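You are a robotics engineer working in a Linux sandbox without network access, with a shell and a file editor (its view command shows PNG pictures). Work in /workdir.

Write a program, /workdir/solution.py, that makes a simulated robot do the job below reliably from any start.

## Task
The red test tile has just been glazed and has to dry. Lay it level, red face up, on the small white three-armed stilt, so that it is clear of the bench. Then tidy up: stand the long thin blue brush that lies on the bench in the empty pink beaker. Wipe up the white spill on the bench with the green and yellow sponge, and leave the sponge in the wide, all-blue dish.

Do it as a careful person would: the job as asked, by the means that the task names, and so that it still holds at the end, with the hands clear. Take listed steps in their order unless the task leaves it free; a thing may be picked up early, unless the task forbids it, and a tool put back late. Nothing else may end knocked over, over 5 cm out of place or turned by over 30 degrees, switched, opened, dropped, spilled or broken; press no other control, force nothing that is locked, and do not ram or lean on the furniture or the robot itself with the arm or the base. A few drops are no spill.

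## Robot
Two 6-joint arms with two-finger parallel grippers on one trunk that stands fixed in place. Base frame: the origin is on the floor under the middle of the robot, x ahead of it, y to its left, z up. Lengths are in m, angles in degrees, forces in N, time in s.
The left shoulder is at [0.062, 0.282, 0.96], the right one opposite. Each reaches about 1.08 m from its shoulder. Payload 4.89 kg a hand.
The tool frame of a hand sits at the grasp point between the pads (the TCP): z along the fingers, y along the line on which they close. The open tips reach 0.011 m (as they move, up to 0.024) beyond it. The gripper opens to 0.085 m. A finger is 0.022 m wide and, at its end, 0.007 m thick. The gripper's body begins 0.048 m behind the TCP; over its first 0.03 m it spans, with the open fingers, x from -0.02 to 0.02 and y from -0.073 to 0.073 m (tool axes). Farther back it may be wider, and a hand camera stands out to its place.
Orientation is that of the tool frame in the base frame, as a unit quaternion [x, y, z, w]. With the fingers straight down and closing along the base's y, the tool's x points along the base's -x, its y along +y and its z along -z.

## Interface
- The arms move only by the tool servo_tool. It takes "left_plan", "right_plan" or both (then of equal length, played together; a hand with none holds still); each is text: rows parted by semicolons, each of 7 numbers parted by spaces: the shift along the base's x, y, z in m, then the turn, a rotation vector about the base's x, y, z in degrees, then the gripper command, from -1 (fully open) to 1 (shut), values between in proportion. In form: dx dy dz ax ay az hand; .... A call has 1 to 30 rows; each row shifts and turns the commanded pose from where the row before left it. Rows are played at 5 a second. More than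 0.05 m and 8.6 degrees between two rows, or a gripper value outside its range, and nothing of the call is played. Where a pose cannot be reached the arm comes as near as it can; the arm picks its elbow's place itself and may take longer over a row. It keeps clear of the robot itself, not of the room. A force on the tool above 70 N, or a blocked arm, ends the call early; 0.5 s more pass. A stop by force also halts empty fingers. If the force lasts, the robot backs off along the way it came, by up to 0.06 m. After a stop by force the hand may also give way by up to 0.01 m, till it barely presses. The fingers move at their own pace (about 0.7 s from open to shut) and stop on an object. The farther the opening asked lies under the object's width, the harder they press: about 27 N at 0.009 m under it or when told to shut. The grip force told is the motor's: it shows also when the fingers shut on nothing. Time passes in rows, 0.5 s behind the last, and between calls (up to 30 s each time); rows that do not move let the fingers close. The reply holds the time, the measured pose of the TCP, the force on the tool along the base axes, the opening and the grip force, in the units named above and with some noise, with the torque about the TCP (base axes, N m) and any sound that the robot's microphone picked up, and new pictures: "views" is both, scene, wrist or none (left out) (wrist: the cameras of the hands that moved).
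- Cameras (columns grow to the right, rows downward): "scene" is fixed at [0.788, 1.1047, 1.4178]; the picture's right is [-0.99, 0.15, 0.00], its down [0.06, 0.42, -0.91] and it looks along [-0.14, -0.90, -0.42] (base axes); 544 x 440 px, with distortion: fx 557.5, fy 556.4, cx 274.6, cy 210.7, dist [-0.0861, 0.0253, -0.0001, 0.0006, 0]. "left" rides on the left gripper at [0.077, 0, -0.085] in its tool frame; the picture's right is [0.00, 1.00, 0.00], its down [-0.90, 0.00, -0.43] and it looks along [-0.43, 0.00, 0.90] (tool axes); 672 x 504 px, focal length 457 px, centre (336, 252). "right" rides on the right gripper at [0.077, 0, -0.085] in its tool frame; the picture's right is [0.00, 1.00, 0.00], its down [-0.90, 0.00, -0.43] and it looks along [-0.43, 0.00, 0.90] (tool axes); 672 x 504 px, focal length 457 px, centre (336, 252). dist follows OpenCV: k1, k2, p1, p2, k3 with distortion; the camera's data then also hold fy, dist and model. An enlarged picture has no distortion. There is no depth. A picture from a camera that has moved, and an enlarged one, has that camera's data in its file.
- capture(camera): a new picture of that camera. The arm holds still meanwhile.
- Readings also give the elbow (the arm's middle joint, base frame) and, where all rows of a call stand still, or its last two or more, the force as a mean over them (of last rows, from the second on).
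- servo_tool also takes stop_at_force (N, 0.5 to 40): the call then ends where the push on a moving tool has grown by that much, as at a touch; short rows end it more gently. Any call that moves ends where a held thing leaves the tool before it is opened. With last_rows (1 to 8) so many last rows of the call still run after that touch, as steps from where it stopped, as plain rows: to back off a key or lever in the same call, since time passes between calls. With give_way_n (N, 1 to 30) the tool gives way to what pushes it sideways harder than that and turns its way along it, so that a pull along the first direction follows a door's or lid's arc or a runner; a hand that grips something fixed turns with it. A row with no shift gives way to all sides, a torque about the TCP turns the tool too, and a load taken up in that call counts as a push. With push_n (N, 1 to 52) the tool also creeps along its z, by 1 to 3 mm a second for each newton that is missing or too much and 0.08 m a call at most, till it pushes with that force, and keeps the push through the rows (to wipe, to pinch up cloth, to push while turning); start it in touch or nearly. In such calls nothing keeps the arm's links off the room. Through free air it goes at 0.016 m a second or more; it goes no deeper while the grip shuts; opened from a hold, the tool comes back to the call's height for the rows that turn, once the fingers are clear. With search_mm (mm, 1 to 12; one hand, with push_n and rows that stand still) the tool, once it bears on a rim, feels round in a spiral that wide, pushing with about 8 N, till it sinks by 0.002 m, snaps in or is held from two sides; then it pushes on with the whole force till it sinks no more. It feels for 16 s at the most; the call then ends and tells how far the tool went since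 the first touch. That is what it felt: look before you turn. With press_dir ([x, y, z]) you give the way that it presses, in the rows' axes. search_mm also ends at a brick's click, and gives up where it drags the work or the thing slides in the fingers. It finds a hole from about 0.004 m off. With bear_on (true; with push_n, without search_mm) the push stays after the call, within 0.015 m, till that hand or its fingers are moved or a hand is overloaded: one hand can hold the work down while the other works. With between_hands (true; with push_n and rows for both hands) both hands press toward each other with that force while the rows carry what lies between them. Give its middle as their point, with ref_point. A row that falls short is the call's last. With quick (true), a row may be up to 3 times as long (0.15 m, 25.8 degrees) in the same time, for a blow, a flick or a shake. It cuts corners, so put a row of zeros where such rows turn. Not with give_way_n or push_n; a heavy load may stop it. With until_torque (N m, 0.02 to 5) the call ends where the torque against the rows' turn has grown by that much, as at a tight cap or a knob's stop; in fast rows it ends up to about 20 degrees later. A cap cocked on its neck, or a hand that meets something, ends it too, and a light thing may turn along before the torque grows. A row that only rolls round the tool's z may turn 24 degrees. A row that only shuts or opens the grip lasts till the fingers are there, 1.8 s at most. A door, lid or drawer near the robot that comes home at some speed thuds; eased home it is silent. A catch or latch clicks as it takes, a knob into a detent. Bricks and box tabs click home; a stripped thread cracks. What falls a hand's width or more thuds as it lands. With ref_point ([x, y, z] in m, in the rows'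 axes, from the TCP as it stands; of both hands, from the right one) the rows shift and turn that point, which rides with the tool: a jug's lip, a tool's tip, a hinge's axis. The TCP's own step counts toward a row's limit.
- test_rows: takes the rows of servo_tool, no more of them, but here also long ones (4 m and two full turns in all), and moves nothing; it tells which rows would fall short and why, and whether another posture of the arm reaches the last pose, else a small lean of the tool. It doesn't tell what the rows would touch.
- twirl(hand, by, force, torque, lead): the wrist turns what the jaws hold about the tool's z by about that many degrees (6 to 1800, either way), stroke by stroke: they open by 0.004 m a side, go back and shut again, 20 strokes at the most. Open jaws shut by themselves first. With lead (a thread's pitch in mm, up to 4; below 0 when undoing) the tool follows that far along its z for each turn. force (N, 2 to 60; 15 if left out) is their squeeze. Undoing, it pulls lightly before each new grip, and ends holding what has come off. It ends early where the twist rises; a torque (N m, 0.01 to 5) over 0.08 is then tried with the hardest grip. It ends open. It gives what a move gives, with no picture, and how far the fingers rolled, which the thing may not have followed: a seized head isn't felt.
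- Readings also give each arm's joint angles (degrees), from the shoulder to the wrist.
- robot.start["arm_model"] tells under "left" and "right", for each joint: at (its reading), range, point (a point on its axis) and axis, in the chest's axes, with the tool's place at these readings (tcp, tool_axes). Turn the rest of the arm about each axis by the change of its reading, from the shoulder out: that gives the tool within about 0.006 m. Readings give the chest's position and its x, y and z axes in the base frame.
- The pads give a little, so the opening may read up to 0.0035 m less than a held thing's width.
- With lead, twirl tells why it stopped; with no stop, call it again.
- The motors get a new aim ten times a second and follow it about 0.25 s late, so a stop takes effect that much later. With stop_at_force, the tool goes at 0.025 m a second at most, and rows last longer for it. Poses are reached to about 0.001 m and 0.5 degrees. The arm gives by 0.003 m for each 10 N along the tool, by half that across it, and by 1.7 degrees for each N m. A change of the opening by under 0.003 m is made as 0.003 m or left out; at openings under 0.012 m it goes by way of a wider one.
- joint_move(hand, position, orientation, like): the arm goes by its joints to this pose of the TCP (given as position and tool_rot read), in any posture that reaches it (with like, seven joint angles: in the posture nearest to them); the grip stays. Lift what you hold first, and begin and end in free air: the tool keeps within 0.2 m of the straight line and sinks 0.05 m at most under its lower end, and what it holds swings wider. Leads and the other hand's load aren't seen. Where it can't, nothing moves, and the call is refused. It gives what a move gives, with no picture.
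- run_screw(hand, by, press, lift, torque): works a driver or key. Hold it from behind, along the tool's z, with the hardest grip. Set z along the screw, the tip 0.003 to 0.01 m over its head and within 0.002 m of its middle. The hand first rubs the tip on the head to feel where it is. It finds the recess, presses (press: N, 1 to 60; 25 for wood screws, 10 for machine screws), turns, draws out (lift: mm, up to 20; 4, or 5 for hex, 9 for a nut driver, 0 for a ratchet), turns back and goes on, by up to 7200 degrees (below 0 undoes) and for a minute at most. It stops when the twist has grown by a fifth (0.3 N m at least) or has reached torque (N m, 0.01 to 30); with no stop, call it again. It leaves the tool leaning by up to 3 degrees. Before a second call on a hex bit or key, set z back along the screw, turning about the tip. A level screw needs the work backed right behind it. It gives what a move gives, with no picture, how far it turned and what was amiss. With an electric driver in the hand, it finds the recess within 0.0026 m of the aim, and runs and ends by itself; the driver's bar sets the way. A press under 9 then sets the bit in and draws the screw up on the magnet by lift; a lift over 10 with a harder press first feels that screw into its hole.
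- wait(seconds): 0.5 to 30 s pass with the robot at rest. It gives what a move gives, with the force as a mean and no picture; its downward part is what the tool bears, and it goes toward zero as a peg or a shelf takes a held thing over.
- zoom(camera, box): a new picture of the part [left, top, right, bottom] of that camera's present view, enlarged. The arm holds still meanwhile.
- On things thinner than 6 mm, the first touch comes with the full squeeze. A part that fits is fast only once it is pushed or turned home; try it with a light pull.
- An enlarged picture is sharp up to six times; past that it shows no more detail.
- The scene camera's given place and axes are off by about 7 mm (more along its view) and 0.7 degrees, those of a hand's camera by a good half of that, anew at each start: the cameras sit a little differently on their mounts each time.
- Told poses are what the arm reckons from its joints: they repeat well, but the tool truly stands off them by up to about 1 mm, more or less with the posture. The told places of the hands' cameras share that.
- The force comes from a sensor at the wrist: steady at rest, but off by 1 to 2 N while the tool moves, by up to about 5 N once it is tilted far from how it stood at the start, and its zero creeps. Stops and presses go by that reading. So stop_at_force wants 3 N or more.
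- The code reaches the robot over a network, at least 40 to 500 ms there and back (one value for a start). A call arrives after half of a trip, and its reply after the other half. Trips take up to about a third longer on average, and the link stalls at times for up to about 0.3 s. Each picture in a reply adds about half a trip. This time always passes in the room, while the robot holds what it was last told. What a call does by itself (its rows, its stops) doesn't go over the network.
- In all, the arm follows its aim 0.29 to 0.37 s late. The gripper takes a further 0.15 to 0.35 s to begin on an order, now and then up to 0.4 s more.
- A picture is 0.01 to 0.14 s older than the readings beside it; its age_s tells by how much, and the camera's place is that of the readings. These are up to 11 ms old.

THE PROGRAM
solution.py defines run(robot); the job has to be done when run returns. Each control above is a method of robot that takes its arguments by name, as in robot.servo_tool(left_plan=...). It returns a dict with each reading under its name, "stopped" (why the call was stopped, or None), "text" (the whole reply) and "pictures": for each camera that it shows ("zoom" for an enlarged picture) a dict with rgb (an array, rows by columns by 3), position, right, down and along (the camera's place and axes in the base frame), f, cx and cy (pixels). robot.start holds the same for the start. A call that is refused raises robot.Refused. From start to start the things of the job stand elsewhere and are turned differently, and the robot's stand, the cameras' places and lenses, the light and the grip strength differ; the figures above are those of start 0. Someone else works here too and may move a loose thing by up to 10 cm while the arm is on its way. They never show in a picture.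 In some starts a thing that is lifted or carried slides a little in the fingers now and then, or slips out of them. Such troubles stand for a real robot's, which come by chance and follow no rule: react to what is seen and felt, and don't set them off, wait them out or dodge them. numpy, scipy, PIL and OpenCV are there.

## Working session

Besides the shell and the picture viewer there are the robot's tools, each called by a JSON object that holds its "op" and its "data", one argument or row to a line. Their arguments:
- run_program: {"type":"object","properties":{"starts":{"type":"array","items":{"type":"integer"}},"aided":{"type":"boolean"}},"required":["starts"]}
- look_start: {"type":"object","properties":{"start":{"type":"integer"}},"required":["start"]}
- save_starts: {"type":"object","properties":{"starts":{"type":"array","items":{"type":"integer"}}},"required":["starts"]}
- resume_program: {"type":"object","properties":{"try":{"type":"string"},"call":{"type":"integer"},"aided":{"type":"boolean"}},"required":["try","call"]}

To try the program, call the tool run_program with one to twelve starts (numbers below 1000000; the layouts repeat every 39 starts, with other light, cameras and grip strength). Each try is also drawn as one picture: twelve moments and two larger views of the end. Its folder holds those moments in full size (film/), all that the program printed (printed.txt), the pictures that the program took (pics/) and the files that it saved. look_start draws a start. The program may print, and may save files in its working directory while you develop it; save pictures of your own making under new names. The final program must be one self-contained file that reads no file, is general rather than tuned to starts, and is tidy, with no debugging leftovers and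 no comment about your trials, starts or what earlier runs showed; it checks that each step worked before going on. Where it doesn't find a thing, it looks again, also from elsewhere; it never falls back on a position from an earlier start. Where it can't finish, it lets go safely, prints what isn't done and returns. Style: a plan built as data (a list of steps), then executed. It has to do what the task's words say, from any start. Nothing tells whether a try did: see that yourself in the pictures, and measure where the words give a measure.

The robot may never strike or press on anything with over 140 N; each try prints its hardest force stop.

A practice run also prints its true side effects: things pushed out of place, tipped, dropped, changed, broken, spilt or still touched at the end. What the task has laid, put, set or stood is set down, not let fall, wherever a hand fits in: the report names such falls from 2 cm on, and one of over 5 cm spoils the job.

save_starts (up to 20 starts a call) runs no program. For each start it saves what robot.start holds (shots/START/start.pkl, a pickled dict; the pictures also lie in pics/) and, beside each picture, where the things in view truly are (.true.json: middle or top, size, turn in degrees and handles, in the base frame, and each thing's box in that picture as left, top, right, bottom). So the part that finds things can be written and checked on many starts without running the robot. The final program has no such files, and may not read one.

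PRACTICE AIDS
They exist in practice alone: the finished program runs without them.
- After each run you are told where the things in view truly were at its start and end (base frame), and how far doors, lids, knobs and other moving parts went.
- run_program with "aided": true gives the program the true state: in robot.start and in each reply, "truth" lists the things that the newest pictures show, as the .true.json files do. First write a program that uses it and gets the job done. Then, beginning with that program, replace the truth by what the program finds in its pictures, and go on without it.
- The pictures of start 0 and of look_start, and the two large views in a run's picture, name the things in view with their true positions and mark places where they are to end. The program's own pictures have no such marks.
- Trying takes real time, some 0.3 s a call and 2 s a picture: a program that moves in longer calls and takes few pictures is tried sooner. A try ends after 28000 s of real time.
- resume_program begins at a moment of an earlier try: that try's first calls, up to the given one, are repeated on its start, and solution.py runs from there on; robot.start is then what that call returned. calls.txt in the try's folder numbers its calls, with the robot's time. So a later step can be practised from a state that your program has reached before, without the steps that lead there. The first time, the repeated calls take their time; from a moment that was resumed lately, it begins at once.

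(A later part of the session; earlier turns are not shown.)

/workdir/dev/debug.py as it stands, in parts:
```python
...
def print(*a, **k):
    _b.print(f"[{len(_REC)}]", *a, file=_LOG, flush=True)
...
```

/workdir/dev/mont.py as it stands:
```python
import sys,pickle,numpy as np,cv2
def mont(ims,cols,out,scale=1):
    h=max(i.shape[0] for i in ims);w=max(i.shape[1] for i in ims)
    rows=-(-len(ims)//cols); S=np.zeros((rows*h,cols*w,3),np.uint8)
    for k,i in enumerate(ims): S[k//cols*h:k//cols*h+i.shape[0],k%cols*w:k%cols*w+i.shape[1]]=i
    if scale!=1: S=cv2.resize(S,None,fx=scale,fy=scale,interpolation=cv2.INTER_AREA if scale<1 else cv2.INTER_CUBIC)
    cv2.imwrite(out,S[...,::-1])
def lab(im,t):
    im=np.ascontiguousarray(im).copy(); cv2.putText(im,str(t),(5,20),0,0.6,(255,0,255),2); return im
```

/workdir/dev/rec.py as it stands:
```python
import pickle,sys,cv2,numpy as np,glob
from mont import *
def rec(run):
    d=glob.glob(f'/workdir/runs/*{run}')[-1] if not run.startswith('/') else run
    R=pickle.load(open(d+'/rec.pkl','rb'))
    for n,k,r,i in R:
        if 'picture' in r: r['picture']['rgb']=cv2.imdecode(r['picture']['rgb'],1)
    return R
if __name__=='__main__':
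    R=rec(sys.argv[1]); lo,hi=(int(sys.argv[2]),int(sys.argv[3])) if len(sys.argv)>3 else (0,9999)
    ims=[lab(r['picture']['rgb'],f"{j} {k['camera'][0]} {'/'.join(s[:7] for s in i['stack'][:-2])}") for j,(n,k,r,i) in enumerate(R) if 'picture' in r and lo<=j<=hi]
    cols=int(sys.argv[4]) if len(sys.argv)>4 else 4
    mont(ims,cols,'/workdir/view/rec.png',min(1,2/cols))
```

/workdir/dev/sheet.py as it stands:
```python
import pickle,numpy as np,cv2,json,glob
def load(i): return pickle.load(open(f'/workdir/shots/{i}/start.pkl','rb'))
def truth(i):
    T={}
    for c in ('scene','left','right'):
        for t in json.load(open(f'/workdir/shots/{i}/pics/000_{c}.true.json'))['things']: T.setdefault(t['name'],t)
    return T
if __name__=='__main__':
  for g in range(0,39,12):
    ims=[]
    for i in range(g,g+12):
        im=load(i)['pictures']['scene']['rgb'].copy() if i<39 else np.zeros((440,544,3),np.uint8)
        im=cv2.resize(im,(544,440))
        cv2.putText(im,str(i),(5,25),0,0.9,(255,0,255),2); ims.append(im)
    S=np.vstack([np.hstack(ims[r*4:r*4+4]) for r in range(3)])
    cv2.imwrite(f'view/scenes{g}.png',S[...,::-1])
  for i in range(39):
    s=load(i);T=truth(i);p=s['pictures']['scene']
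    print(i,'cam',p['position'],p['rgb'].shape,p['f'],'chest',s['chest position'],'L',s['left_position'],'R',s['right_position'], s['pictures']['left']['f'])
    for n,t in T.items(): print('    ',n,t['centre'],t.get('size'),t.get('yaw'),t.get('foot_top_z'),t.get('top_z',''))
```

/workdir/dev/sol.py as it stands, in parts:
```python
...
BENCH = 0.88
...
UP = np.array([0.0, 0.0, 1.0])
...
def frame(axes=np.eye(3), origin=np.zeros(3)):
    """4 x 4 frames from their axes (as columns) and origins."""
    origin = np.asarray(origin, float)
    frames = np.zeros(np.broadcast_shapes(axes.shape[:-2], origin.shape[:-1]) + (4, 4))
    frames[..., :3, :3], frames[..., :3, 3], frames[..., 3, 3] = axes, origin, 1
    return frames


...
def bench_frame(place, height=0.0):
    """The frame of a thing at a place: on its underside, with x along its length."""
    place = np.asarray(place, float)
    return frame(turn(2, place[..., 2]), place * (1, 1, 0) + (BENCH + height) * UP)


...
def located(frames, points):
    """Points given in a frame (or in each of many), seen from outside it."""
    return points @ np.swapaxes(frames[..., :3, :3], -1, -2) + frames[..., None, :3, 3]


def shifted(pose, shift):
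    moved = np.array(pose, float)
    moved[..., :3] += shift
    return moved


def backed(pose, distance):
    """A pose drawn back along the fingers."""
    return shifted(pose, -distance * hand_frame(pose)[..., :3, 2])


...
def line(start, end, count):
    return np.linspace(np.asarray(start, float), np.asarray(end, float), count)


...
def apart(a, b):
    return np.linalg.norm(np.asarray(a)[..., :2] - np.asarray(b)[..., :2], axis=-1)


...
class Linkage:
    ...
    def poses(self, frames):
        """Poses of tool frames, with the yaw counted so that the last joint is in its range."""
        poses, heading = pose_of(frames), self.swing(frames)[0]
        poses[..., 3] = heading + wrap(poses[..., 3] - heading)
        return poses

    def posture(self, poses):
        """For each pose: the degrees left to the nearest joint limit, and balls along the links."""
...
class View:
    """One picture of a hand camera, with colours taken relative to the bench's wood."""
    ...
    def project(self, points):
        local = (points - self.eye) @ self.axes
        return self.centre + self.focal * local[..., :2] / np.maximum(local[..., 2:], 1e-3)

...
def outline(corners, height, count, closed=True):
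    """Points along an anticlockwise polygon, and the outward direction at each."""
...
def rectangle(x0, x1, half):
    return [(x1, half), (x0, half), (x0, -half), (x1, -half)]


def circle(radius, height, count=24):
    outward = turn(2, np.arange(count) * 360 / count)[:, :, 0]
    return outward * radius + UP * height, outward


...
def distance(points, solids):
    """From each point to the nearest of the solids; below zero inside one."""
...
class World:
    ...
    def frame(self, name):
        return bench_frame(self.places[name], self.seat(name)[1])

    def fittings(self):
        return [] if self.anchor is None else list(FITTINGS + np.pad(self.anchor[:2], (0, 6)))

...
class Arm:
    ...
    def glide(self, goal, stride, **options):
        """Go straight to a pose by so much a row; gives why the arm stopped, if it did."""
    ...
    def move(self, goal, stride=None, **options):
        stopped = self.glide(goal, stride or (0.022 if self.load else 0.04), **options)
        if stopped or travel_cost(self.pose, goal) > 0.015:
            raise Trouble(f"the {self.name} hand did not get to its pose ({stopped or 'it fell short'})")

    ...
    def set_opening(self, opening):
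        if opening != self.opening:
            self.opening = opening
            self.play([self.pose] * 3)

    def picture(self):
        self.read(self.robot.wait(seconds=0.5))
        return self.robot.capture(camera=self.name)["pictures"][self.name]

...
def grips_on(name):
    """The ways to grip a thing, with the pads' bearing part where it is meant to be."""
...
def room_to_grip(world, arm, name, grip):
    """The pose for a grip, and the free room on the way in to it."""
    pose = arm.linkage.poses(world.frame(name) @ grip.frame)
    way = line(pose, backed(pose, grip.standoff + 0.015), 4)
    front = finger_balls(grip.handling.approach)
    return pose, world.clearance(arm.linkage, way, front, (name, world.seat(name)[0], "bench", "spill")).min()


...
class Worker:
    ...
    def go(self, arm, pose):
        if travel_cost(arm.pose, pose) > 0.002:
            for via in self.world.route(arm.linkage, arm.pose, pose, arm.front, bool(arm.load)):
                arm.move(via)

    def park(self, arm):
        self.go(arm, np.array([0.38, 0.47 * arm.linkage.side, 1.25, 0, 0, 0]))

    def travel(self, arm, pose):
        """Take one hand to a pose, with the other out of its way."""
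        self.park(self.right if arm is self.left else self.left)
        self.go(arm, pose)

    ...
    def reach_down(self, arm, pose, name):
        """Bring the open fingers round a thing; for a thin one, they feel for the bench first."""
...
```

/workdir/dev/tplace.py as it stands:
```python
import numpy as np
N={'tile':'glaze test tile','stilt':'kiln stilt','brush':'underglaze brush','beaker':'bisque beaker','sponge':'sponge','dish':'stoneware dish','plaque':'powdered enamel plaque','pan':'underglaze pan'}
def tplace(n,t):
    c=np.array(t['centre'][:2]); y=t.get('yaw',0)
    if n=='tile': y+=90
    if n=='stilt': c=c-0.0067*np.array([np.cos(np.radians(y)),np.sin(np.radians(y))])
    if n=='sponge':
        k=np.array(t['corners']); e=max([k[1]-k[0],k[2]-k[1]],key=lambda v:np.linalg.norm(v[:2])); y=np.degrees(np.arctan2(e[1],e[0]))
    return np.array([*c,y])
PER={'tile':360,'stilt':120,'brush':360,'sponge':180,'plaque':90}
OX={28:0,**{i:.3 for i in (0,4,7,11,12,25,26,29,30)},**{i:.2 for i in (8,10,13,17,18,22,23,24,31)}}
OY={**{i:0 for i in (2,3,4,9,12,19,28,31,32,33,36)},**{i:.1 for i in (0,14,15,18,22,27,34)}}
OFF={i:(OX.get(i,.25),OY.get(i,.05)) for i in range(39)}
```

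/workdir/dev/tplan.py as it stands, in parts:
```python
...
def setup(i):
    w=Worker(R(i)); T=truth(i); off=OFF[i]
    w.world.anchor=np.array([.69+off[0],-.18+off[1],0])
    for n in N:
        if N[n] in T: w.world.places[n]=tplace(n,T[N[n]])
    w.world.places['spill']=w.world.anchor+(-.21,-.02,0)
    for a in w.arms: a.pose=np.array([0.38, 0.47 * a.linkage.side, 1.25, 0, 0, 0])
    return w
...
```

View /workdir/view/rec0.png

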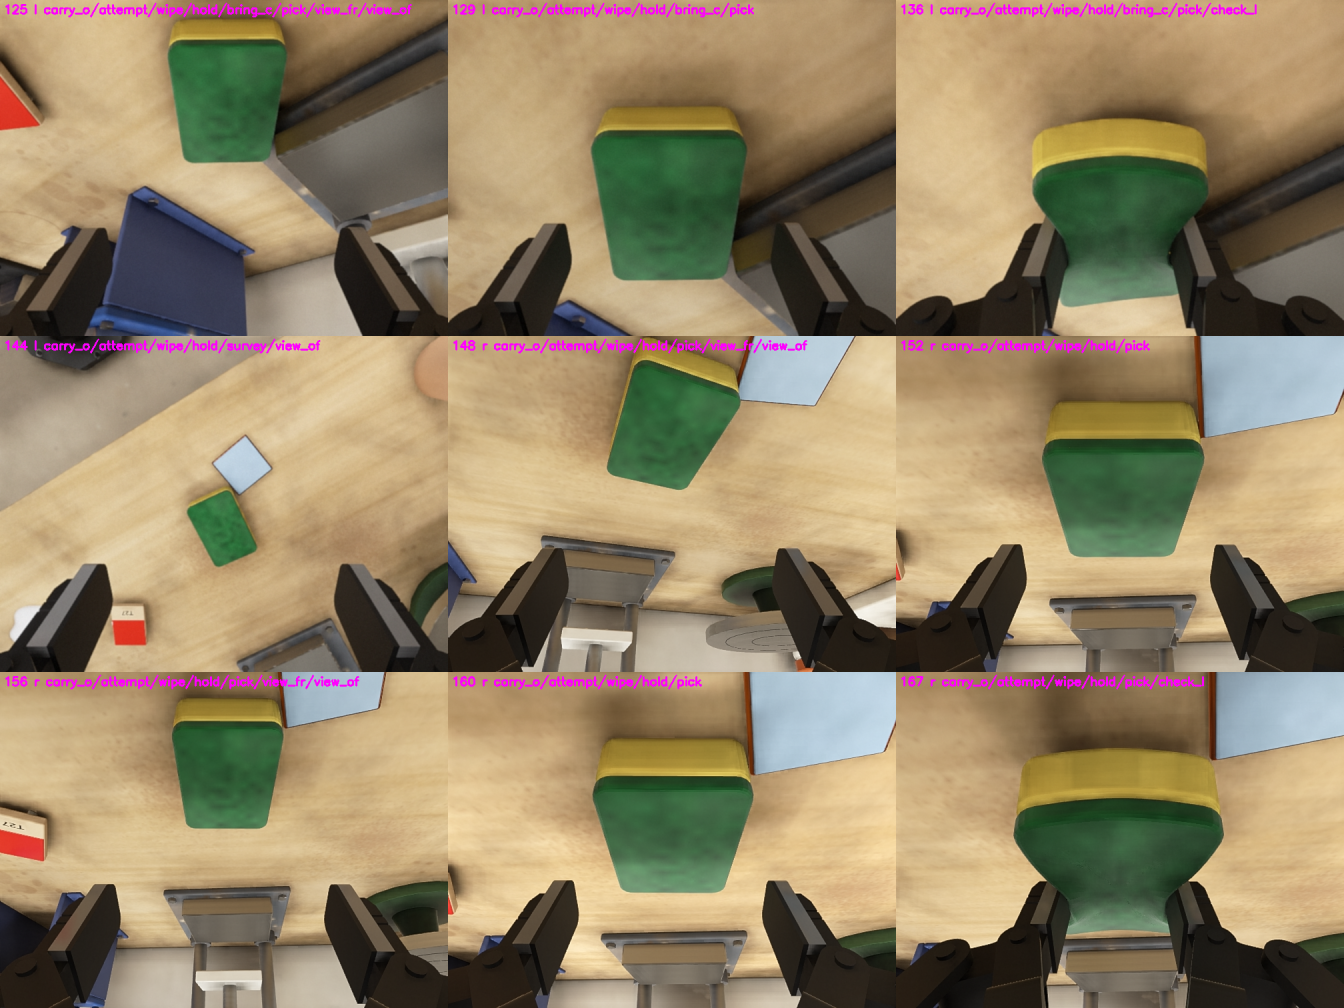

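```bash
cd /workdir/dev; python3 - <<'EOF'
from tplan import *
import pprint
L={}
for i in range(39):
    w=setup(i); L[i]=(w.world.anchor.round(3).tolist(),{k:np.round(v,4).tolist() for k,v in w.world.places.items()})
open('layouts.py','w').write('LAYOUTS = '+repr(L)+'''
def known(robot):
    T={t['name']:t for t in robot.start['truth']}
    NN={'tile':'glaze test tile','brush':'underglaze brush','beaker':'bisque beaker','sponge':'sponge','dish':'stoneware dish'}
    i=min(LAYOUTS,key=lambda i:sum(apart(LAYOUTS[i][1][n],T[m]['centre']) for n,m in NN.items() if m in T and n in LAYOUTS[i][1]))
    w=Worker(robot); w.world.anchor=np.array(LAYOUTS[i][0]); w.world.places={k:np.array(v) for k,v in LAYOUTS[i][1].items()}
    print('layout',i)
    return i,w
''')
print([ (i,[n for n in ('sponge','dish','plaque','pan') if n not in L[i][1]]) for i in L if len(L[i][1])<9])
EOF
cat > exp.sh <<'EOF'
cd /workdir; cat dev/parts/*.py > dev/sol.py; cat dev/sol.py dev/layouts.py dev/$1 dev/debug.py > solution.py
EOF
cat > exp_a.py <<'EOF'
def run(robot):
    i,w=known(robot)
    L,Rr=w.left,w.right
    if i==28:
        w.park(Rr); L.set_opening(0)
        w.go(L,np.array([0.5183,-0.038,1.0369,19,37,-2]))
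        L.move(np.array([.79,-.0237,.9735,2.5,34.3,0]))
        print(L.glide(np.array([.83,-.0215,.964,0.2,33.9,0]),0.002),L.pose)
        robot.capture(camera='scene'); robot.capture(camera='left')
        for p in ((.40,-.25,1.3,30,35,0),(.48,-.16,1.42,45,15,0),(.42,-.22,1.06,35,80,0)):
            print(Rr.glide(np.array(p,float),.04),Rr.pose); Rr.picture()
        L.glide(backed(L.pose,.1),.02)
        return
    grips=[g for g in grips_on('sponge')]
    opts=[(min(r,.015)-g.cost,a,g,p) for a in w.arms for g in grips for p,r in [room_to_grip(w.world,a,'sponge',g)] if r>.005]
    _,a,g,p=max(opts,key=lambda o:o[0])
    print(a.name,p)
    a.set_opening(.078)
    w.travel(a,backed(p,g.standoff)); w.reach_down(a,p,'sponge')
    for o in {35:(.04,.03),0:(.04,.03,.02),4:(.04,.03,.02,.012,0),9:(.028,)}[i]:
        a.set_opening(o); a.picture(); print(o,a.width,a.squeeze,a.force)
    way={35:(-1,0,0),0:(-.8,-.6,0)}.get(i,(-1,0,0))
    a.glide(shifted(a.pose,.004*UP),.002)
    for k in range(4):
        print(a.glide(shifted(a.pose,.012*np.array(way)),.003)); a.picture(); print(a.width,a.squeeze,a.force)
    print(a.glide(shifted(a.pose,.03*UP),.005)); a.picture(); print(a.width,a.squeeze,a.force)
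    print(a.glide(shifted(a.pose,-.033*UP),.005)); 
    a.set_opening(.06); a.set_opening(.08); a.picture(); a.glide(backed(a.pose,.06),.01); a.picture()
EOF
sh exp.sh exp_a.py
```

```text
[(0, ['pan']), (1, ['pan']), (2, ['plaque', 'pan']), (4, ['pan']), (5, ['pan']), (6, ['pan']), (7, ['plaque']), (8, ['pan']), (9, ['pan']), (10, ['pan']), (11, ['pan']), (12, ['plaque', 'pan']), (13, ['pan']), (15, ['pan']), (16, ['plaque', 'pan']), (18, ['plaque']), (19, ['pan']), (20, ['pan']), (21, ['plaque', 'pan']), (22, ['plaque', 'pan']), (24, ['plaque', 'pan']), (25, ['plaque', 'pan']), (26, ['plaque', 'pan']), (29, ['pan']), (30, ['plaque']), (31, ['pan']), (33, ['pan']), (34, ['plaque', 'pan']), (35, ['plaque']), (38, ['plaque', 'pan'])]
```

{"op": "run_program", "data": {
  "starts": [28,35,0,4,9],
  "aided": true
}}

```text
start 28: the program ran to its end; ended at 30 s after 17 calls; force stops 0; side effects: clay sponge was laid on the spill, not wiped over it; picture: runs/012_start28/film.png
truly, at the start (base frame, m): glaze test tile middle [0.415, -0.012, 0.884], turned -159.0 degrees; kiln stilt middle [0.344, 0.071, 0.884], turned 77.0 degrees; underglaze brush middle [0.548, 0.124, 0.884], turned 69.0 degrees; bisque beaker middle [0.452, 0.448, 0.932], turned 86.0 degrees; sponge middle [0.852, -0.023, 0.896]; stoneware dish middle [0.62, -0.34, 0.895], turned 5.0 degrees; tile press lever middle [0.743, 0.058, 1.233], turned to -0.0 degrees (shut 0.0, open 70.0); clay extruder ram middle [0.76, -0.18, 1.156], slid to -0.0 (shut 0.0, open 0.075); powdered enamel plaque middle [0.45, 0.18, 0.882], turned -80.0 degrees; tile press ram middle [0.765, 0.1, 1.009], slid to -0.0 (shut 0.0, open 0.06); underglaze pan middle [0.48, -0.38, 0.89], turned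 -90.0 degrees
truly, at the end (base frame, m): glaze test tile middle [0.415, -0.012, 0.884], turned -159.0 degrees; kiln stilt middle [0.344, 0.071, 0.884], turned 77.0 degrees; underglaze brush middle [0.548, 0.124, 0.884], turned 69.0 degrees; bisque beaker middle [0.452, 0.448, 0.932], turned 86.0 degrees; sponge middle [0.852, -0.023, 0.896]; tile press ram middle [0.765, 0.1, 1.009], slid to -0.0 (shut 0.0, open 0.06); clay extruder ram middle [0.76, -0.18, 1.156], slid to -0.0 (shut 0.0, open 0.075); tile press lever middle [0.743, 0.058, 1.233], turned to -0.0 degrees (shut 0.0, open 70.0); underglaze pan middle [0.48, -0.38, 0.89], turned -90.0 degrees; clay extruder lever middle [0.751, -0.222, 1.328], turned to -0.0 degrees (shut 0.0, open 70.0); clay bench stamps drawer middle [0.506, -0.321, 0.76], slid to 0.0 (shut 0.0, open 0.317); clay slug middle [0.38, -0.55, 0.902], turned -90.0 degrees; banding wheel top middle [0.77, 0.37, 0.96], turned to -0.0 degrees (shut 0.0, open 360.0); powdered enamel plaque middle [0.45, 0.18, 0.882], turned -80.0 degrees; clay bench cloths drawer middle [0.506, 0.121, 0.76], slid to 0.0 (shut 0.0, open 0.317); banding wheel middle [0.77, 0.37, 0.915], turned -90.0 degrees
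truly, parts that move: tile press lever turns from 0 (shut) to 70 (open) degrees: -0 at the start, -0 to -0 on the way, -0 at the end; clay extruder ram slides from 0 (shut) to 75 (open) mm: -0 at the start, -0 to -0 on the way, -0 at the end; tile press ram slides from 0 (shut) to 60 (open) mm: -0 at the start, -0 to -0 on the way, -0 at the end; clay bench cloths drawer slides from 0 (shut) to 317 (open) mm: 0 at the start, 0 to 0 on the way, 0 at the end; clay bench stamps drawer slides from 0 (shut) to 317 (open) mm: 0 at the start, 0 to 0 on the way, 0 at the end; clay bench tools drawer slides from 0 (shut) to 317 (open) mm: 0 at the start, 0 to 0 on the way, 0 at the end; banding wheel top turns from 0 (shut) to 360 (open) degrees: -0 at the start, -0 to -0 on the way, -0 at the end; clay extruder lever turns from 0 (shut) to 70 (open) degrees: -0 at the start, -0 to -0 on the way, -0 at the end

start 35: the program ran to its end; ended at 47 s after 35 calls; force stops 0; side effects: clay sponge was laid on the spill, not wiped over it; picture: runs/012_start35/film.png
truly, at the start (base frame, m): glaze test tile middle [0.683, 0.038, 0.884], turned 51.0 degrees; kiln stilt middle [0.57, 0.184, 0.884], turned 91.0 degrees; underglaze brush middle [0.873, 0.029, 0.884], turned -25.0 degrees; bisque beaker middle [0.765, 0.478, 0.932], turned 25.0 degrees; sponge middle [0.901, 0.158, 0.896]; stoneware dish middle [0.787, -0.425, 0.895], turned 5.0 degrees; underglaze pan middle [0.66, -0.313, 0.89], turned -90.0 degrees; clay slug middle [0.63, -0.5, 0.902], turned -90.0 degrees
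truly, at the end (base frame, m): glaze test tile middle [0.683, 0.038, 0.884], turned 51.0 degrees; kiln stilt middle [0.57, 0.184, 0.884], turned 91.0 degrees; underglaze brush middle [0.873, 0.029, 0.884], turned -25.0 degrees; bisque beaker middle [0.765, 0.478, 0.932], turned 25.0 degrees; sponge middle [0.898, 0.16, 0.896]; stoneware dish middle [0.787, -0.425, 0.895], turned 5.0 degrees; tile press ram middle [1.015, 0.15, 1.009], slid to -0.0 (shut 0.0, open 0.06); clay bench cloths drawer middle [0.756, 0.171, 0.76], slid to 0.0 (shut 0.0, open 0.317); powdered enamel plaque middle [0.63, 0.247, 0.882], turned -80.0 degrees; tile press lever middle [0.993, 0.108, 1.233], turned to -0.0 degrees (shut 0.0, open 70.0); banding wheel top middle [1.02, 0.42, 0.96], turned to -0.0 degrees (shut 0.0, open 360.0); banding wheel middle [1.02, 0.42, 0.915], turned -90.0 degrees; clay bench tools drawer middle [0.756, 0.171, 0.65], slid to 0.0 (shut 0.0, open 0.317); clay extruder ram middle [1.01, -0.13, 1.156], slid to -0.0 (shut 0.0, open 0.075); clay slug middle [0.63, -0.5, 0.902], turned -90.0 degrees
truly, parts that move: tile press ram slides from 0 (shut) to 60 (open) mm: -0 at the start, -0 to -0 on the way, -0 at the end; clay bench cloths drawer slides from 0 (shut) to 317 (open) mm: 0 at the start, 0 to 0 on the way, 0 at the end; banding wheel top turns from 0 (shut) to 360 (open) degrees: -0 at the start, -0 to -0 on the way, -0 at the end; tile press lever turns from 0 (shut) to 70 (open) degrees: -0 at the start, -0 to -0 on the way, -0 at the end; clay bench tools drawer slides from 0 (shut) to 317 (open) mm: 0 at the start, 0 to 0 on the way, 0 at the end; clay extruder ram slides from 0 (shut) to 75 (open) mm: -0 at the start, -0 to -0 on the way, -0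 at the end

start 0: the program ran to its end; ended at 58 s after 38 calls; force stops 0; side effects: clay sponge is still touched; clay sponge was laid on the spill, not wiped over it; picture: runs/012_start0/film.png
truly, at the start (base frame, m): glaze test tile middle [0.669, 0.079, 0.884], turned -122.0 degrees; kiln stilt middle [0.834, 0.019, 0.884], turned 128.0 degrees; underglaze brush middle [0.853, 0.349, 0.884], turned -7.0 degrees; bisque beaker middle [0.732, 0.555, 0.932], turned -137.0 degrees; sponge middle [0.947, 0.136, 0.897]; stoneware dish middle [0.89, -0.378, 0.895], turned -172.0 degrees; powdered enamel plaque middle [0.714, 0.28, 0.882], turned -80.0 degrees
truly, at the end (base frame, m): glaze test tile middle [0.669, 0.079, 0.884], turned -122.0 degrees; kiln stilt middle [0.834, 0.019, 0.884], turned 128.0 degrees; underglaze brush middle [0.853, 0.349, 0.884], turned -7.0 degrees; bisque beaker middle [0.732, 0.555, 0.932], turned -137.0 degrees; sponge middle [0.943, 0.118, 0.915]; stoneware dish middle [0.89, -0.378, 0.895], turned -172.0 degrees; tile press ram middle [1.065, 0.2, 1.009], slid to -0.0 (shut 0.0, open 0.06); clay bench cloths drawer middle [0.806, 0.221, 0.76], slid to 0.0 (shut 0.0, open 0.317); powdered enamel plaque middle [0.714, 0.28, 0.882], turned -80.0 degrees; tile press lever middle [1.043, 0.158, 1.233], turned to -0.0 degrees (shut 0.0, open 70.0); clay extruder ram middle [1.06, -0.08, 1.156], slid to -0.0 (shut 0.0, open 0.075); clay bench tools drawer middle [0.806, 0.221, 0.65], slid to 0.0 (shut 0.0, open 0.317); banding wheel top middle [1.07, 0.47, 0.96], turned to -0.0 degrees (shut 0.0, open 360.0); banding wheel middle [1.07, 0.47, 0.915], turned -90.0 degrees; clay bench stamps drawer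 middle [0.806, -0.221, 0.76], slid to 0.0 (shut 0.0, open 0.317); underglaze pan middle [0.744, -0.28, 0.89], turned -90.0 degrees
truly, parts that move: tile press ram slides from 0 (shut) to 60 (open) mm: -0 at the start, -0 to -0 on the way, -0 at the end; clay bench cloths drawer slides from 0 (shut) to 317 (open) mm: 0 at the start, 0 to 0 on the way, 0 at the end; tile press lever turns from 0 (shut) to 70 (open) degrees: -0 at the start, -0 to -0 on the way, -0 at the end; clay extruder ram slides from 0 (shut) to 75 (open) mm: -0 at the start, -0 to -0 on the way, -0 at the end; clay bench tools drawer slides from 0 (shut) to 317 (open) mm: 0 at the start, 0 to 0 on the way, 0 at the end; banding wheel top turns from 0 (shut) to 360 (open) degrees: -0 at the start, -0 to -0 on the way, -0 at the end; clay bench stamps drawer slides from 0 (shut) to 317 (open) mm: 0 at the start, 0 to 0 on the way, 0 at the end

start 4: the program ran to its end; ended at 54 s after 44 calls; force stops 0; side effects: clay sponge was laid on the spill, not wiped over it; picture: runs/012_start4/film.png
truly, at the start (base frame, m): glaze test tile middle [0.749, -0.075, 0.884], turned 127.0 degrees; kiln stilt middle [0.681, 0.021, 0.884], turned -26.0 degrees; underglaze brush middle [0.887, 0.161, 0.884], turned -162.0 degrees; bisque beaker middle [0.919, 0.459, 0.932], turned -156.0 degrees; sponge middle [0.903, -0.106, 0.896]; stoneware dish middle [0.918, -0.302, 0.895], turned 94.0 degrees; powdered enamel plaque middle [0.749, 0.18, 0.882], turned -80.0 degrees
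truly, at the end (base frame, m): glaze test tile middle [0.749, -0.075, 0.884], turned 127.0 degrees; kiln stilt middle [0.681, 0.021, 0.884], turned -26.0 degrees; underglaze brush middle [0.887, 0.161, 0.884], turned -162.0 degrees; bisque beaker middle [0.919, 0.459, 0.932], turned -156.0 degrees; sponge middle [0.856, -0.111, 0.896]; stoneware dish middle [0.918, -0.302, 0.895], turned 94.0 degrees; underglaze pan middle [0.779, -0.38, 0.89], turned -90.0 degrees; clay extruder ram middle [1.06, -0.18, 1.156], slid to -0.0 (shut 0.0, open 0.075); clay bench stamps drawer middle [0.806, -0.321, 0.76], slid to 0.0 (shut 0.0, open 0.317); tile press ram middle [1.065, 0.1, 1.009], slid to -0.0 (shut 0.0, open 0.06); clay bench cloths drawer middle [0.806, 0.121, 0.76], slid to 0.0 (shut 0.0, open 0.317); powdered enamel plaque middle [0.749, 0.18, 0.882], turned -80.0 degrees; tile press lever middle [1.043, 0.058, 1.233], turned to -0.0 degrees (shut 0.0, open 70.0); clay bench tests drawer middle [0.806, -0.321, 0.65], slid to 0.0 (shut 0.0, open 0.317); clay bench tools drawer middle [0.806, 0.121, 0.65], slid to 0.0 (shut 0.0, open 0.317); clay extruder lever middle [1.051, -0.222, 1.328], turned to -0.0 degrees (shut 0.0, open 70.0)
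truly, parts that move: clay extruder ram slides from 0 (shut) to 75 (open) mm: -0 at the start, -0 to -0 on the way, -0 at the end; tile press ram slides from 0 (shut) to 60 (open) mm: -0 at the start, -0 to -0 on the way, -0 at the end; clay bench stamps drawer slides from 0 (shut) to 317 (open) mm: 0 at the start, 0 to 0 on the way, 0 at the end; clay bench cloths drawer slides from 0 (shut) to 317 (open) mm: 0 at the start, 0 to 0 on the way, 0 at the end; tile press lever turns from 0 (shut) to 70 (open) degrees: -0 at the start, -0 to -0 on the way, -0 at the end; clay bench tests drawer slides from 0 (shut) to 317 (open) mm: 0 at the start, 0 to 0 on the way, 0 at the end; clay bench tools drawer slides from 0 (shut) to 317 (open) mm: 0 at the start, 0 to 0 on the way, 0 at the end; clay extruder lever turns from 0 (shut) to 70 (open) degrees: -0 at the start, -0 to -0 on the way, -0 at the end

start 9: the program ran to its end; ended at 44 s after 32 calls; force stops 0; side effects: clay sponge was laid on the spill, not wiped over it; picture: runs/012_start9/film.png
truly, at the start (base frame, m): glaze test tile middle [0.587, -0.109, 0.884], turned 137.0 degrees; kiln stilt middle [0.636, 0.025, 0.884], turned 90.0 degrees; underglaze brush middle [0.783, 0.13, 0.884], turned 66.0 degrees; bisque beaker middle [0.726, 0.394, 0.932], turned 89.0 degrees; sponge middle [0.829, -0.097, 0.896]; stoneware dish middle [0.85, -0.418, 0.895], turned -150.0 degrees; powdered enamel plaque middle [0.676, 0.18, 0.882], turned -80.0 degrees
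truly, at the end (base frame, m): glaze test tile middle [0.587, -0.109, 0.884], turned 137.0 degrees; kiln stilt middle [0.636, 0.025, 0.884], turned 90.0 degrees; underglaze brush middle [0.783, 0.13, 0.884], turned 66.0 degrees; bisque beaker middle [0.726, 0.394, 0.932], turned 89.0 degrees; sponge middle [0.782, -0.097, 0.896]; stoneware dish middle [0.85, -0.418, 0.895], turned -150.0 degrees; underglaze pan middle [0.706, -0.38, 0.89], turned -90.0 degrees; clay extruder ram middle [1.01, -0.18, 1.156], slid to -0.0 (shut 0.0, open 0.075); clay bench cloths drawer middle [0.756, 0.121, 0.76], slid to 0.0 (shut 0.0, open 0.317); powdered enamel plaque middle [0.676, 0.18, 0.882], turned -80.0 degrees; clay bench stamps drawer middle [0.756, -0.321, 0.76], slid to 0.0 (shut 0.0, open 0.317); tile press lever middle [0.993, 0.058, 1.233], turned to -0.0 degrees (shut 0.0, open 70.0); clay bench tools drawer middle [0.756, 0.121, 0.65], slid to 0.0 (shut 0.0, open 0.317); clay bench tests drawer middle [0.756, -0.321, 0.65], slid to 0.0 (shut 0.0, open 0.317); clay extruder lever middle [1.001, -0.222, 1.328], turned to -0.0 degrees (shut 0.0, open 70.0)
truly, parts that move: tile press ram slides from 0 (shut) to 60 (open) mm: -0 at the start, -0 to -0 on the way, -0 at the end; clay extruder ram slides from 0 (shut) to 75 (open) mm: -0 at the start, -0 to -0 on the way, -0 at the end; clay bench cloths drawer slides from 0 (shut) to 317 (open) mm: 0 at the start, 0 to 0 on the way, 0 at the end; clay bench stamps drawer slides from 0 (shut) to 317 (open) mm: 0 at the start, 0 to 0 on the way, 0 at the end; tile press lever turns from 0 (shut) to 70 (open) degrees: -0 at the start, -0 to -0 on the way, -0 at the end; clay bench tools drawer slides from 0 (shut) to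 317 (open) mm: 0 at the start, 0 to 0 on the way, 0 at the end; clay bench tests drawer slides from 0 (shut) to 317 (open) mm: 0 at the start, 0 to 0 on the way, 0 at the end; clay extruder lever turns from 0 (shut) to 70 (open) degrees: -0 at the start, -0 to -0 on the way, -0 at the end
```

```bash
cd /workdir/dev; for s in 28 35 0 4 9; do echo == $s; cut -c1-170 ../runs/012_start$s/log.txt; done; cat > multi.py <<'EOF'
import sys
from rec import *
ims=[]
for spec in sys.argv[2:]:
    run,*r=spec.split(':'); lo,hi=map(int,r) if r else (0,9999)
    R=rec(run)
    ims+=[lab(cv2.resize(r['picture']['rgb'],(672,504)),f"{run[-7:]} {j} {k['camera'][0]} {'/'.join(s[:7] for s in i['stack'][2:-2])}") for j,(n,k,r,i) in enumerate(R) if 'picture' in r and lo<=j<=hi]
cols=int(sys.argv[1]); mont(ims,cols,'/workdir/view/rec.png',min(1,2/cols))
EOF
python3 multi.py 3 012_start28; cp ../view/rec.png ../view/a.png; python3 multi.py 6 012_start35 012_start0 012_start4
```

```text
== 28
[0] layout 28
[5] None [ 8.27700000e-01 -2.14000000e-02  9.64500000e-01  6.69752881e-02
  3.39695932e+01  2.19274138e-01]
[8] None [ 0.4006     -0.2512      1.2995     29.98034018 34.79516787 -0.04455193]
[11] None [ 0.4804     -0.1599      1.4199     44.65962919 14.91520508 -0.28858086]
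[14] None [ 0.4266     -0.2132      1.1003     36.30354766 72.84779919  0.14776166]
[17] calls 17 pics 5 real 92 cpu 0 clock [29.8]
== 35
[0] layout 35
[0] left [ 9.0100000e-01  1.5800000e-01  9.1150000e-01 -9.5667000e+00
  7.0167093e-15  0.0000000e+00]
[8] 0.04 0.0425 8.3 [-0.1  0.3  5. ]
[11] 0.03 0.0335 11.3 [-0.2  0.7  6.7]
[13] None
[15] 0.0331 10.9 [ 7.2 -0.9  2.9]
[16] None
[18] 0.0335 10.6 [17.2 -0.9  1.5]
[19] None
[21] 0.0331 10.3 [21.8 -0.9  0.7]
[22] None
[24] 0.0331 10.6 [28.1 -0.5  0.8]
[25] None
[27] 0.0302 0.6 [ 4.1 -0.1 -3.3]
[28] STOPPED stopped in row 5 (left hand): the held thing left the tool; the commanded pose is now the measured one ['glide', 'play']
[28] stopped in row 5 (left hand): the held thing left the tool; the commanded pose is now the measured one
[35] calls 35 pics 9 real 329 cpu 1 clock [47.0]
== 0
[0] layout 0
[0] left [  0.93781441   0.1431156    0.9130835  142.2369     -10.
   0.        ]
[8] 0.04 0.0429 6.5 [-1.  -0.2  3.7]
[11] 0.03 0.0335 9.6 [-1.5  0.4  5.5]
[14] 0.02 0.0254 14.4 [-1.4  0.1  6.9]
[16] None
[18] 0.0254 13.4 [4.3 3.1 4.2]
[19] None
[21] 0.0254 13.9 [8.4 4.1 4.7]
[22] None
[24] 0.0254 14.1 [13.4  6.4  4.9]
[25] None
[27] 0.0254 14.0 [18.   7.4  4.7]
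[28] None
[30] 0.0211 3.2 [ 6.6  1.9 -3.6]
[31] None
[38] calls 38 pics 10 real 436 cpu 1 clock [57.5]
== 4
[0] layout 4
[0] right [ 0.90141015 -0.10630713  0.9130835  10.9338     10.          0.        ]
[8] 0.04 0.0424 6.8 [-0.4 -0.3  4.5]
[11] 0.03 0.0324 11.4 [-0.1 -0.3  6.8]
[14] 0.02 0.024 18.1 [-0.4 -0.4  9.1]
[17] 0.012 0.0184 28.7 [-0.7 -0.3  9.7]
[20] 0 0.0184 28.5 [-0.7 -0.5  9.8]
[22] None
[24] 0.018 27.1 [5.8 0.6 7.6]
[25] None
[27] 0.018 26.8 [6.8 1.1 8.7]
[28] None
[30] 0.018 26.9 [6.5 0.5 8.8]
[31] None
[33] 0.018 26.8 [6.5 0.7 8.9]
[34] None
[36] 0.006 24.2 [0.3 0.5 0.2]
[37] None
[44] calls 44 pics 12 real 385 cpu 1 clock [53.6]
== 9
[0] layout 9
[0] right [ 8.2900000e-01 -9.7000000e-02  9.1150000e-01 -1.2315790e+02
  7.0167093e-15  0.0000000e+00]
[8] 0.028 0.0307 13.8 [-0.2 -0.4  7.1]
[10] None
[12] 0.0304 12.1 [ 3.2 -0.2  4.4]
[13] None
[15] 0.0304 12.0 [3.3 0.2 4.2]
[16] None
[18] 0.0304 12.0 [2.9 0.5 4.2]
[19] None
[21] 0.0304 12.2 [3.3 0.  4.2]
[22] None
[24] 0.0299 10.4 [-0.2 -0.1 -0.8]
[25] None
[32] calls 32 pics 8 real 235 cpu 0 clock [43.5]
```

View /workdir/view/a.png

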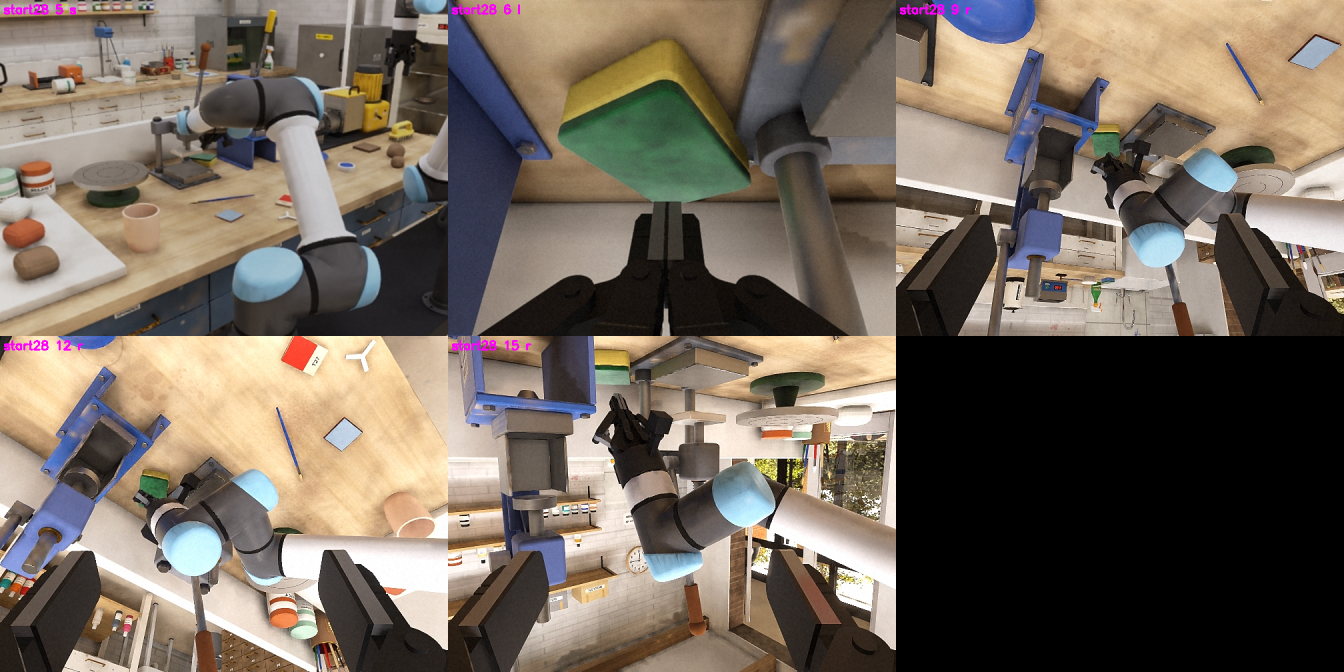

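View /workdir/view/rec.png

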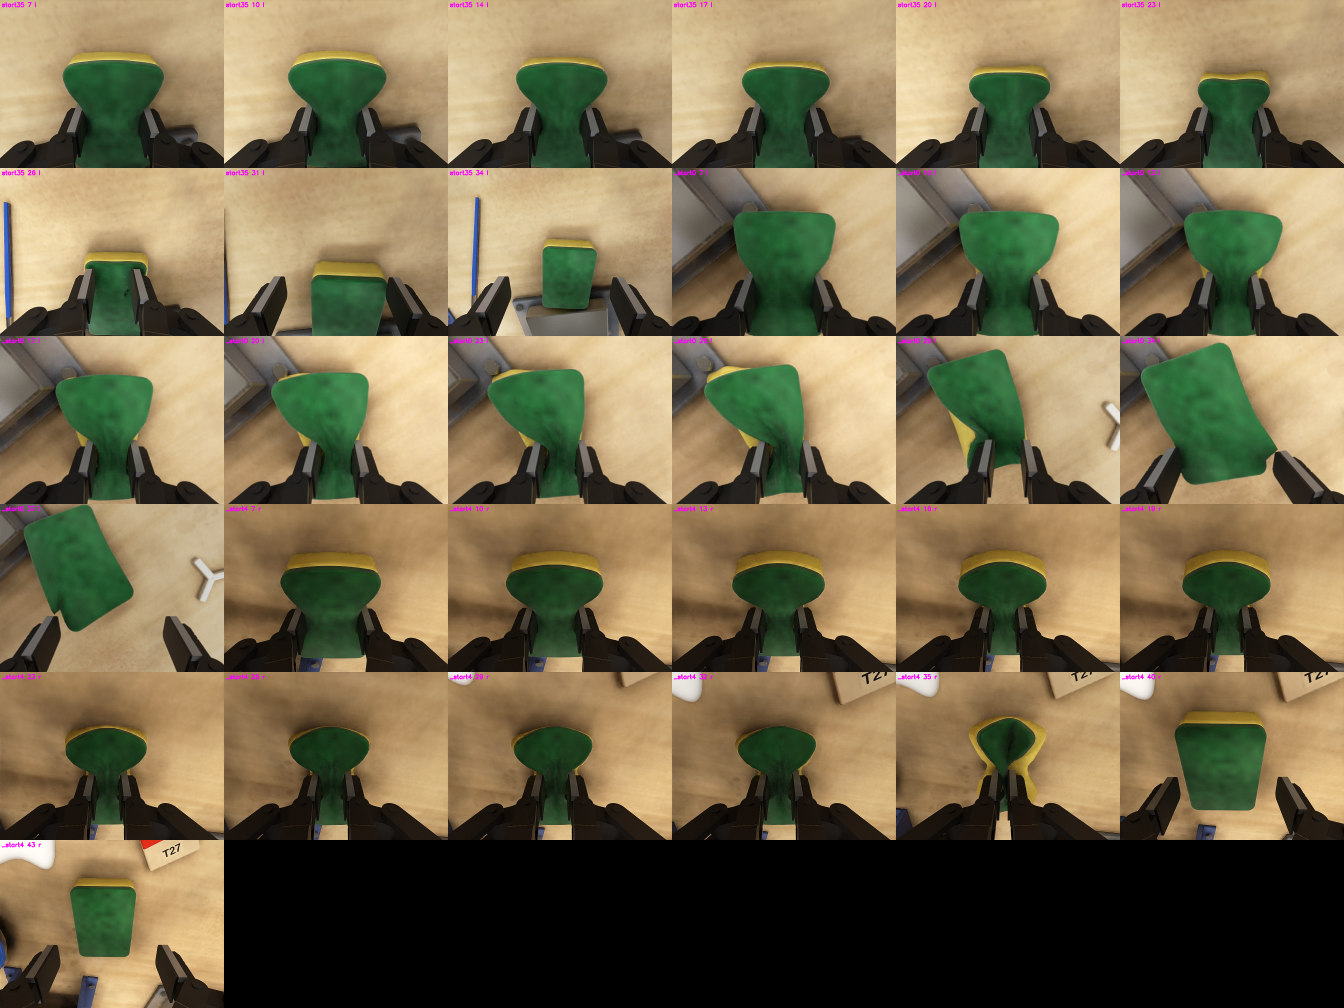

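```bash
cd /workdir/dev; python3 - <<'EOF'
from tplan import *
from rec import rec
from mont import *
ims=[]
img=np.full((5*260,8*250,3),255,np.uint8)
for i in range(39):
    w=setup(i); W=w.world; p=W.places['sponge']; a=W.anchor
    pts=located(bench_frame(p),np.vstack([outline(rectangle(-.045,.045,.03),.003,20)[0]]))
    F=W.fittings()
    d=[distance(pts,[np.array([*F[k][:6],-1,1])]).min() for k in (0,1,11,12)]
    print(i,(p-a).round(3),'foot %.0f wall %.0f plate %.0f anvil %.0f'%tuple(1000*np.array(d)), '<<<' if min(d)<0.002 else '')
    o=np.array([(i%8)*250,(i//8)*260])
    def px(q): q=np.atleast_2d(q)[:,:2]-a[:2]; return (o+np.column_stack([(0.40-q[:,1])*450,(0.25-q[:,0])*450])).astype(np.int32)
    for k in (0,1,11,12):
        s=F[k]; cv2.polylines(img,[px(np.array(rectangle(-s[3],s[3],s[4]))+s[:2])],True,(0,0,0),1)
    cv2.polylines(img,[px(pts)],True,(0,150,0),2); cv2.putText(img,str(i),tuple(o+(5,20)),0,.7,(0,0,255),2)
cv2.imwrite('../view/a.png',img)
R=rec('012_start28'); w=setup(28)
for j in (9,12,15):
    r=R[j][2]; pic=r['picture']; rr=R[j-1][2]
    f=frame(Rotation.from_quat(rr['left_tool_rot']).as_matrix(),rr['left_position']); b=w.left.linkage.posture(w.left.linkage.poses(f)[None])[1][0]
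    V=View(pic,np.eye(4),np.zeros(3),np.zeros((0,4))); im=cv2.resize(pic['rgb'],None,fx=1.5,fy=1.5)[...,::-1].copy()
    for q in b:
        z=(q[:3]-V.eye)@V.axes[:,2]
        if z>.05: cv2.circle(im,tuple((V.project(q[:3])*1.5).astype(int)),int(1.5*q[3]*V.focal/z),(255,0,255),1)
    for s in w.world.fittings()[11:25]:
        c=np.array([(*(np.array(k)+s[:2]),BENCH+h) for h in s[6:8] for k in rectangle(-s[3]-s[5],s[3]+s[5],s[4]+s[5])]); P=(V.project(c)*1.5).astype(int)
        for u in range(4):
            for v in ((u,(u+1)%4),(u+4,(u+1)%4+4),(u,u+4)): cv2.line(im,tuple(P[v[0]]),tuple(P[v[1]]),(0,200,0),1)
    ims.append(im[150:750,150:950])
cv2.imwrite('../view/b.png',np.hstack(ims[1:]))
EOF
```

```text
0 [-4.30000e-02  2.16000e-01  1.42237e+02] foot 88 wall 109 plate -14 anvil 6 <<<
1 [-3.30000e-02  1.23000e-01  1.20854e+02] foot 7 wall 25 plate 32 anvil 61 
2 [ -0.223   0.154 -98.31 ] foot 201 wall 205 plate 183 anvil 202 
3 [-6.40000e-02  3.35000e-01 -1.14286e+02] foot 209 wall 229 plate 15 anvil 37 
4 [-8.70000e-02  7.40000e-02 -1.69066e+02] foot 38 wall 38 plate 96 anvil 125 
5 [-1.34000e-01  3.14000e-01 -1.78713e+02] foot 223 wall 242 plate 83 anvil 101 
6 [ 2.90000e-02  1.39000e-01 -1.73589e+02] foot 23 wall 44 plate 22 anvil 45 
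7 [ 3.50000e-02  1.39000e-01 -1.77455e+02] foot 25 wall 46 plate 24 anvil 47 
8 [-5.70000e-02  1.31000e-01  1.74864e+02] foot 23 wall 41 plate 39 anvil 66 
9 [-1.11000e-01  8.30000e-02 -1.23158e+02] foot 66 wall 75 plate 107 anvil 136 
10 [-4.800e-02  2.410e-01  9.831e+01] foot 119 wall 140 plate 7 anvil 27 
11 [ -0.262   0.116 112.276] foot 219 wall 221 plate 238 anvil 263 
12 [-1.30000e-01  2.58000e-01 -1.78091e+02] foot 172 wall 190 plate 79 anvil 97 
13 [1.90000e-02 1.30000e-01 1.74226e+02] foot 14 wall 35 plate 32 anvil 57 
14 [4.2000e-02 1.3600e-01 1.3005e+02] foot 2 wall 23 plate 7 anvil 30 
15 [-0.245  0.212 99.673] foot 229 wall 238 plate 204 anvil 225 
16 [-4.50000e-02  9.60000e-02 -1.13114e+02] foot 17 wall 25 plate 62 anvil 90 
17 [ -0.21    0.25  144.537] foot 224 wall 236 plate 153 anvil 171 
18 [4.00000e-02 1.35000e-01 1.10854e+02] foot 1 wall 22 plate 8 anvil 31 <<<
19 [9.80000e-02 1.36000e-01 1.52865e+02] foot 9 wall 30 plate 14 anvil 37 
20 [-5.8000e-02  1.6000e-01  9.7679e+01] foot 45 wall 63 plate 27 anvil 49 
21 [-1.0000e-03  1.1700e-01 -1.6056e+02] foot 3 wall 23 plate 36 anvil 59 
22 [-4.80000e-02  1.67000e-01 -1.12276e+02] foot 51 wall 67 plate 1 anvil 27 <<<
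23 [ 1.50000e-02  1.25000e-01 -1.74226e+02] foot 11 wall 32 plate 36 anvil 59 
24 [-7.10000e-02  1.12000e-01 -1.16565e+02] foot 47 wall 56 plate 59 anvil 87 
25 [1.7000e-02 1.4100e-01 9.9673e+01] foot 10 wall 31 plate 5 anvil 28 
26 [1.00000e-02 1.47000e-01 1.65809e+02] foot 26 wall 47 plate 13 anvil 40 
27 [ 8.70000e-02  1.53000e-01 -1.31845e+02] foot 19 wall 40 plate -10 anvil 13 <<<
28 [   0.162    0.157 -149.146] foot 28 wall 49 plate -9 anvil 36 <<<
29 [-6.60000e-02  1.19000e-01  1.72954e+02] foot 25 wall 36 plate 54 anvil 82 
30 [-0.144  0.102 97.046] foot 109 wall 109 plate 124 anvil 151 
31 [-6.30000e-02  9.50000e-02 -1.22276e+02] foot 30 wall 41 plate 71 anvil 100 
32 [-4.1000e-02  1.9000e-01  9.1287e+01] foot 65 wall 86 plate 6 anvil 25 
33 [-4.1000e-02  1.3600e-01 -1.2687e+02] foot 35 wall 48 plate 24 anvil 53 
34 [-1.4900e-01  5.9000e-02 -9.3814e+01] foot 117 wall 119 plate 147 anvil 176 
35 [-3.90000e-02  2.88000e-01  1.70433e+02] foot 170 wall 191 plate -15 anvil 3 <<<
36 [-5.7000e-02  2.7900e-01 -9.3814e+01] foot 154 wall 174 plate 19 anvil 37 
37 [ 9.10000e-02  1.45000e-01 -1.56297e+02] foot 19 wall 40 plate 6 anvil 29 
38 [3.30000e-02 1.38000e-01 1.00934e+02] foot 7 wall 28 plate 8 anvil 31 
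```

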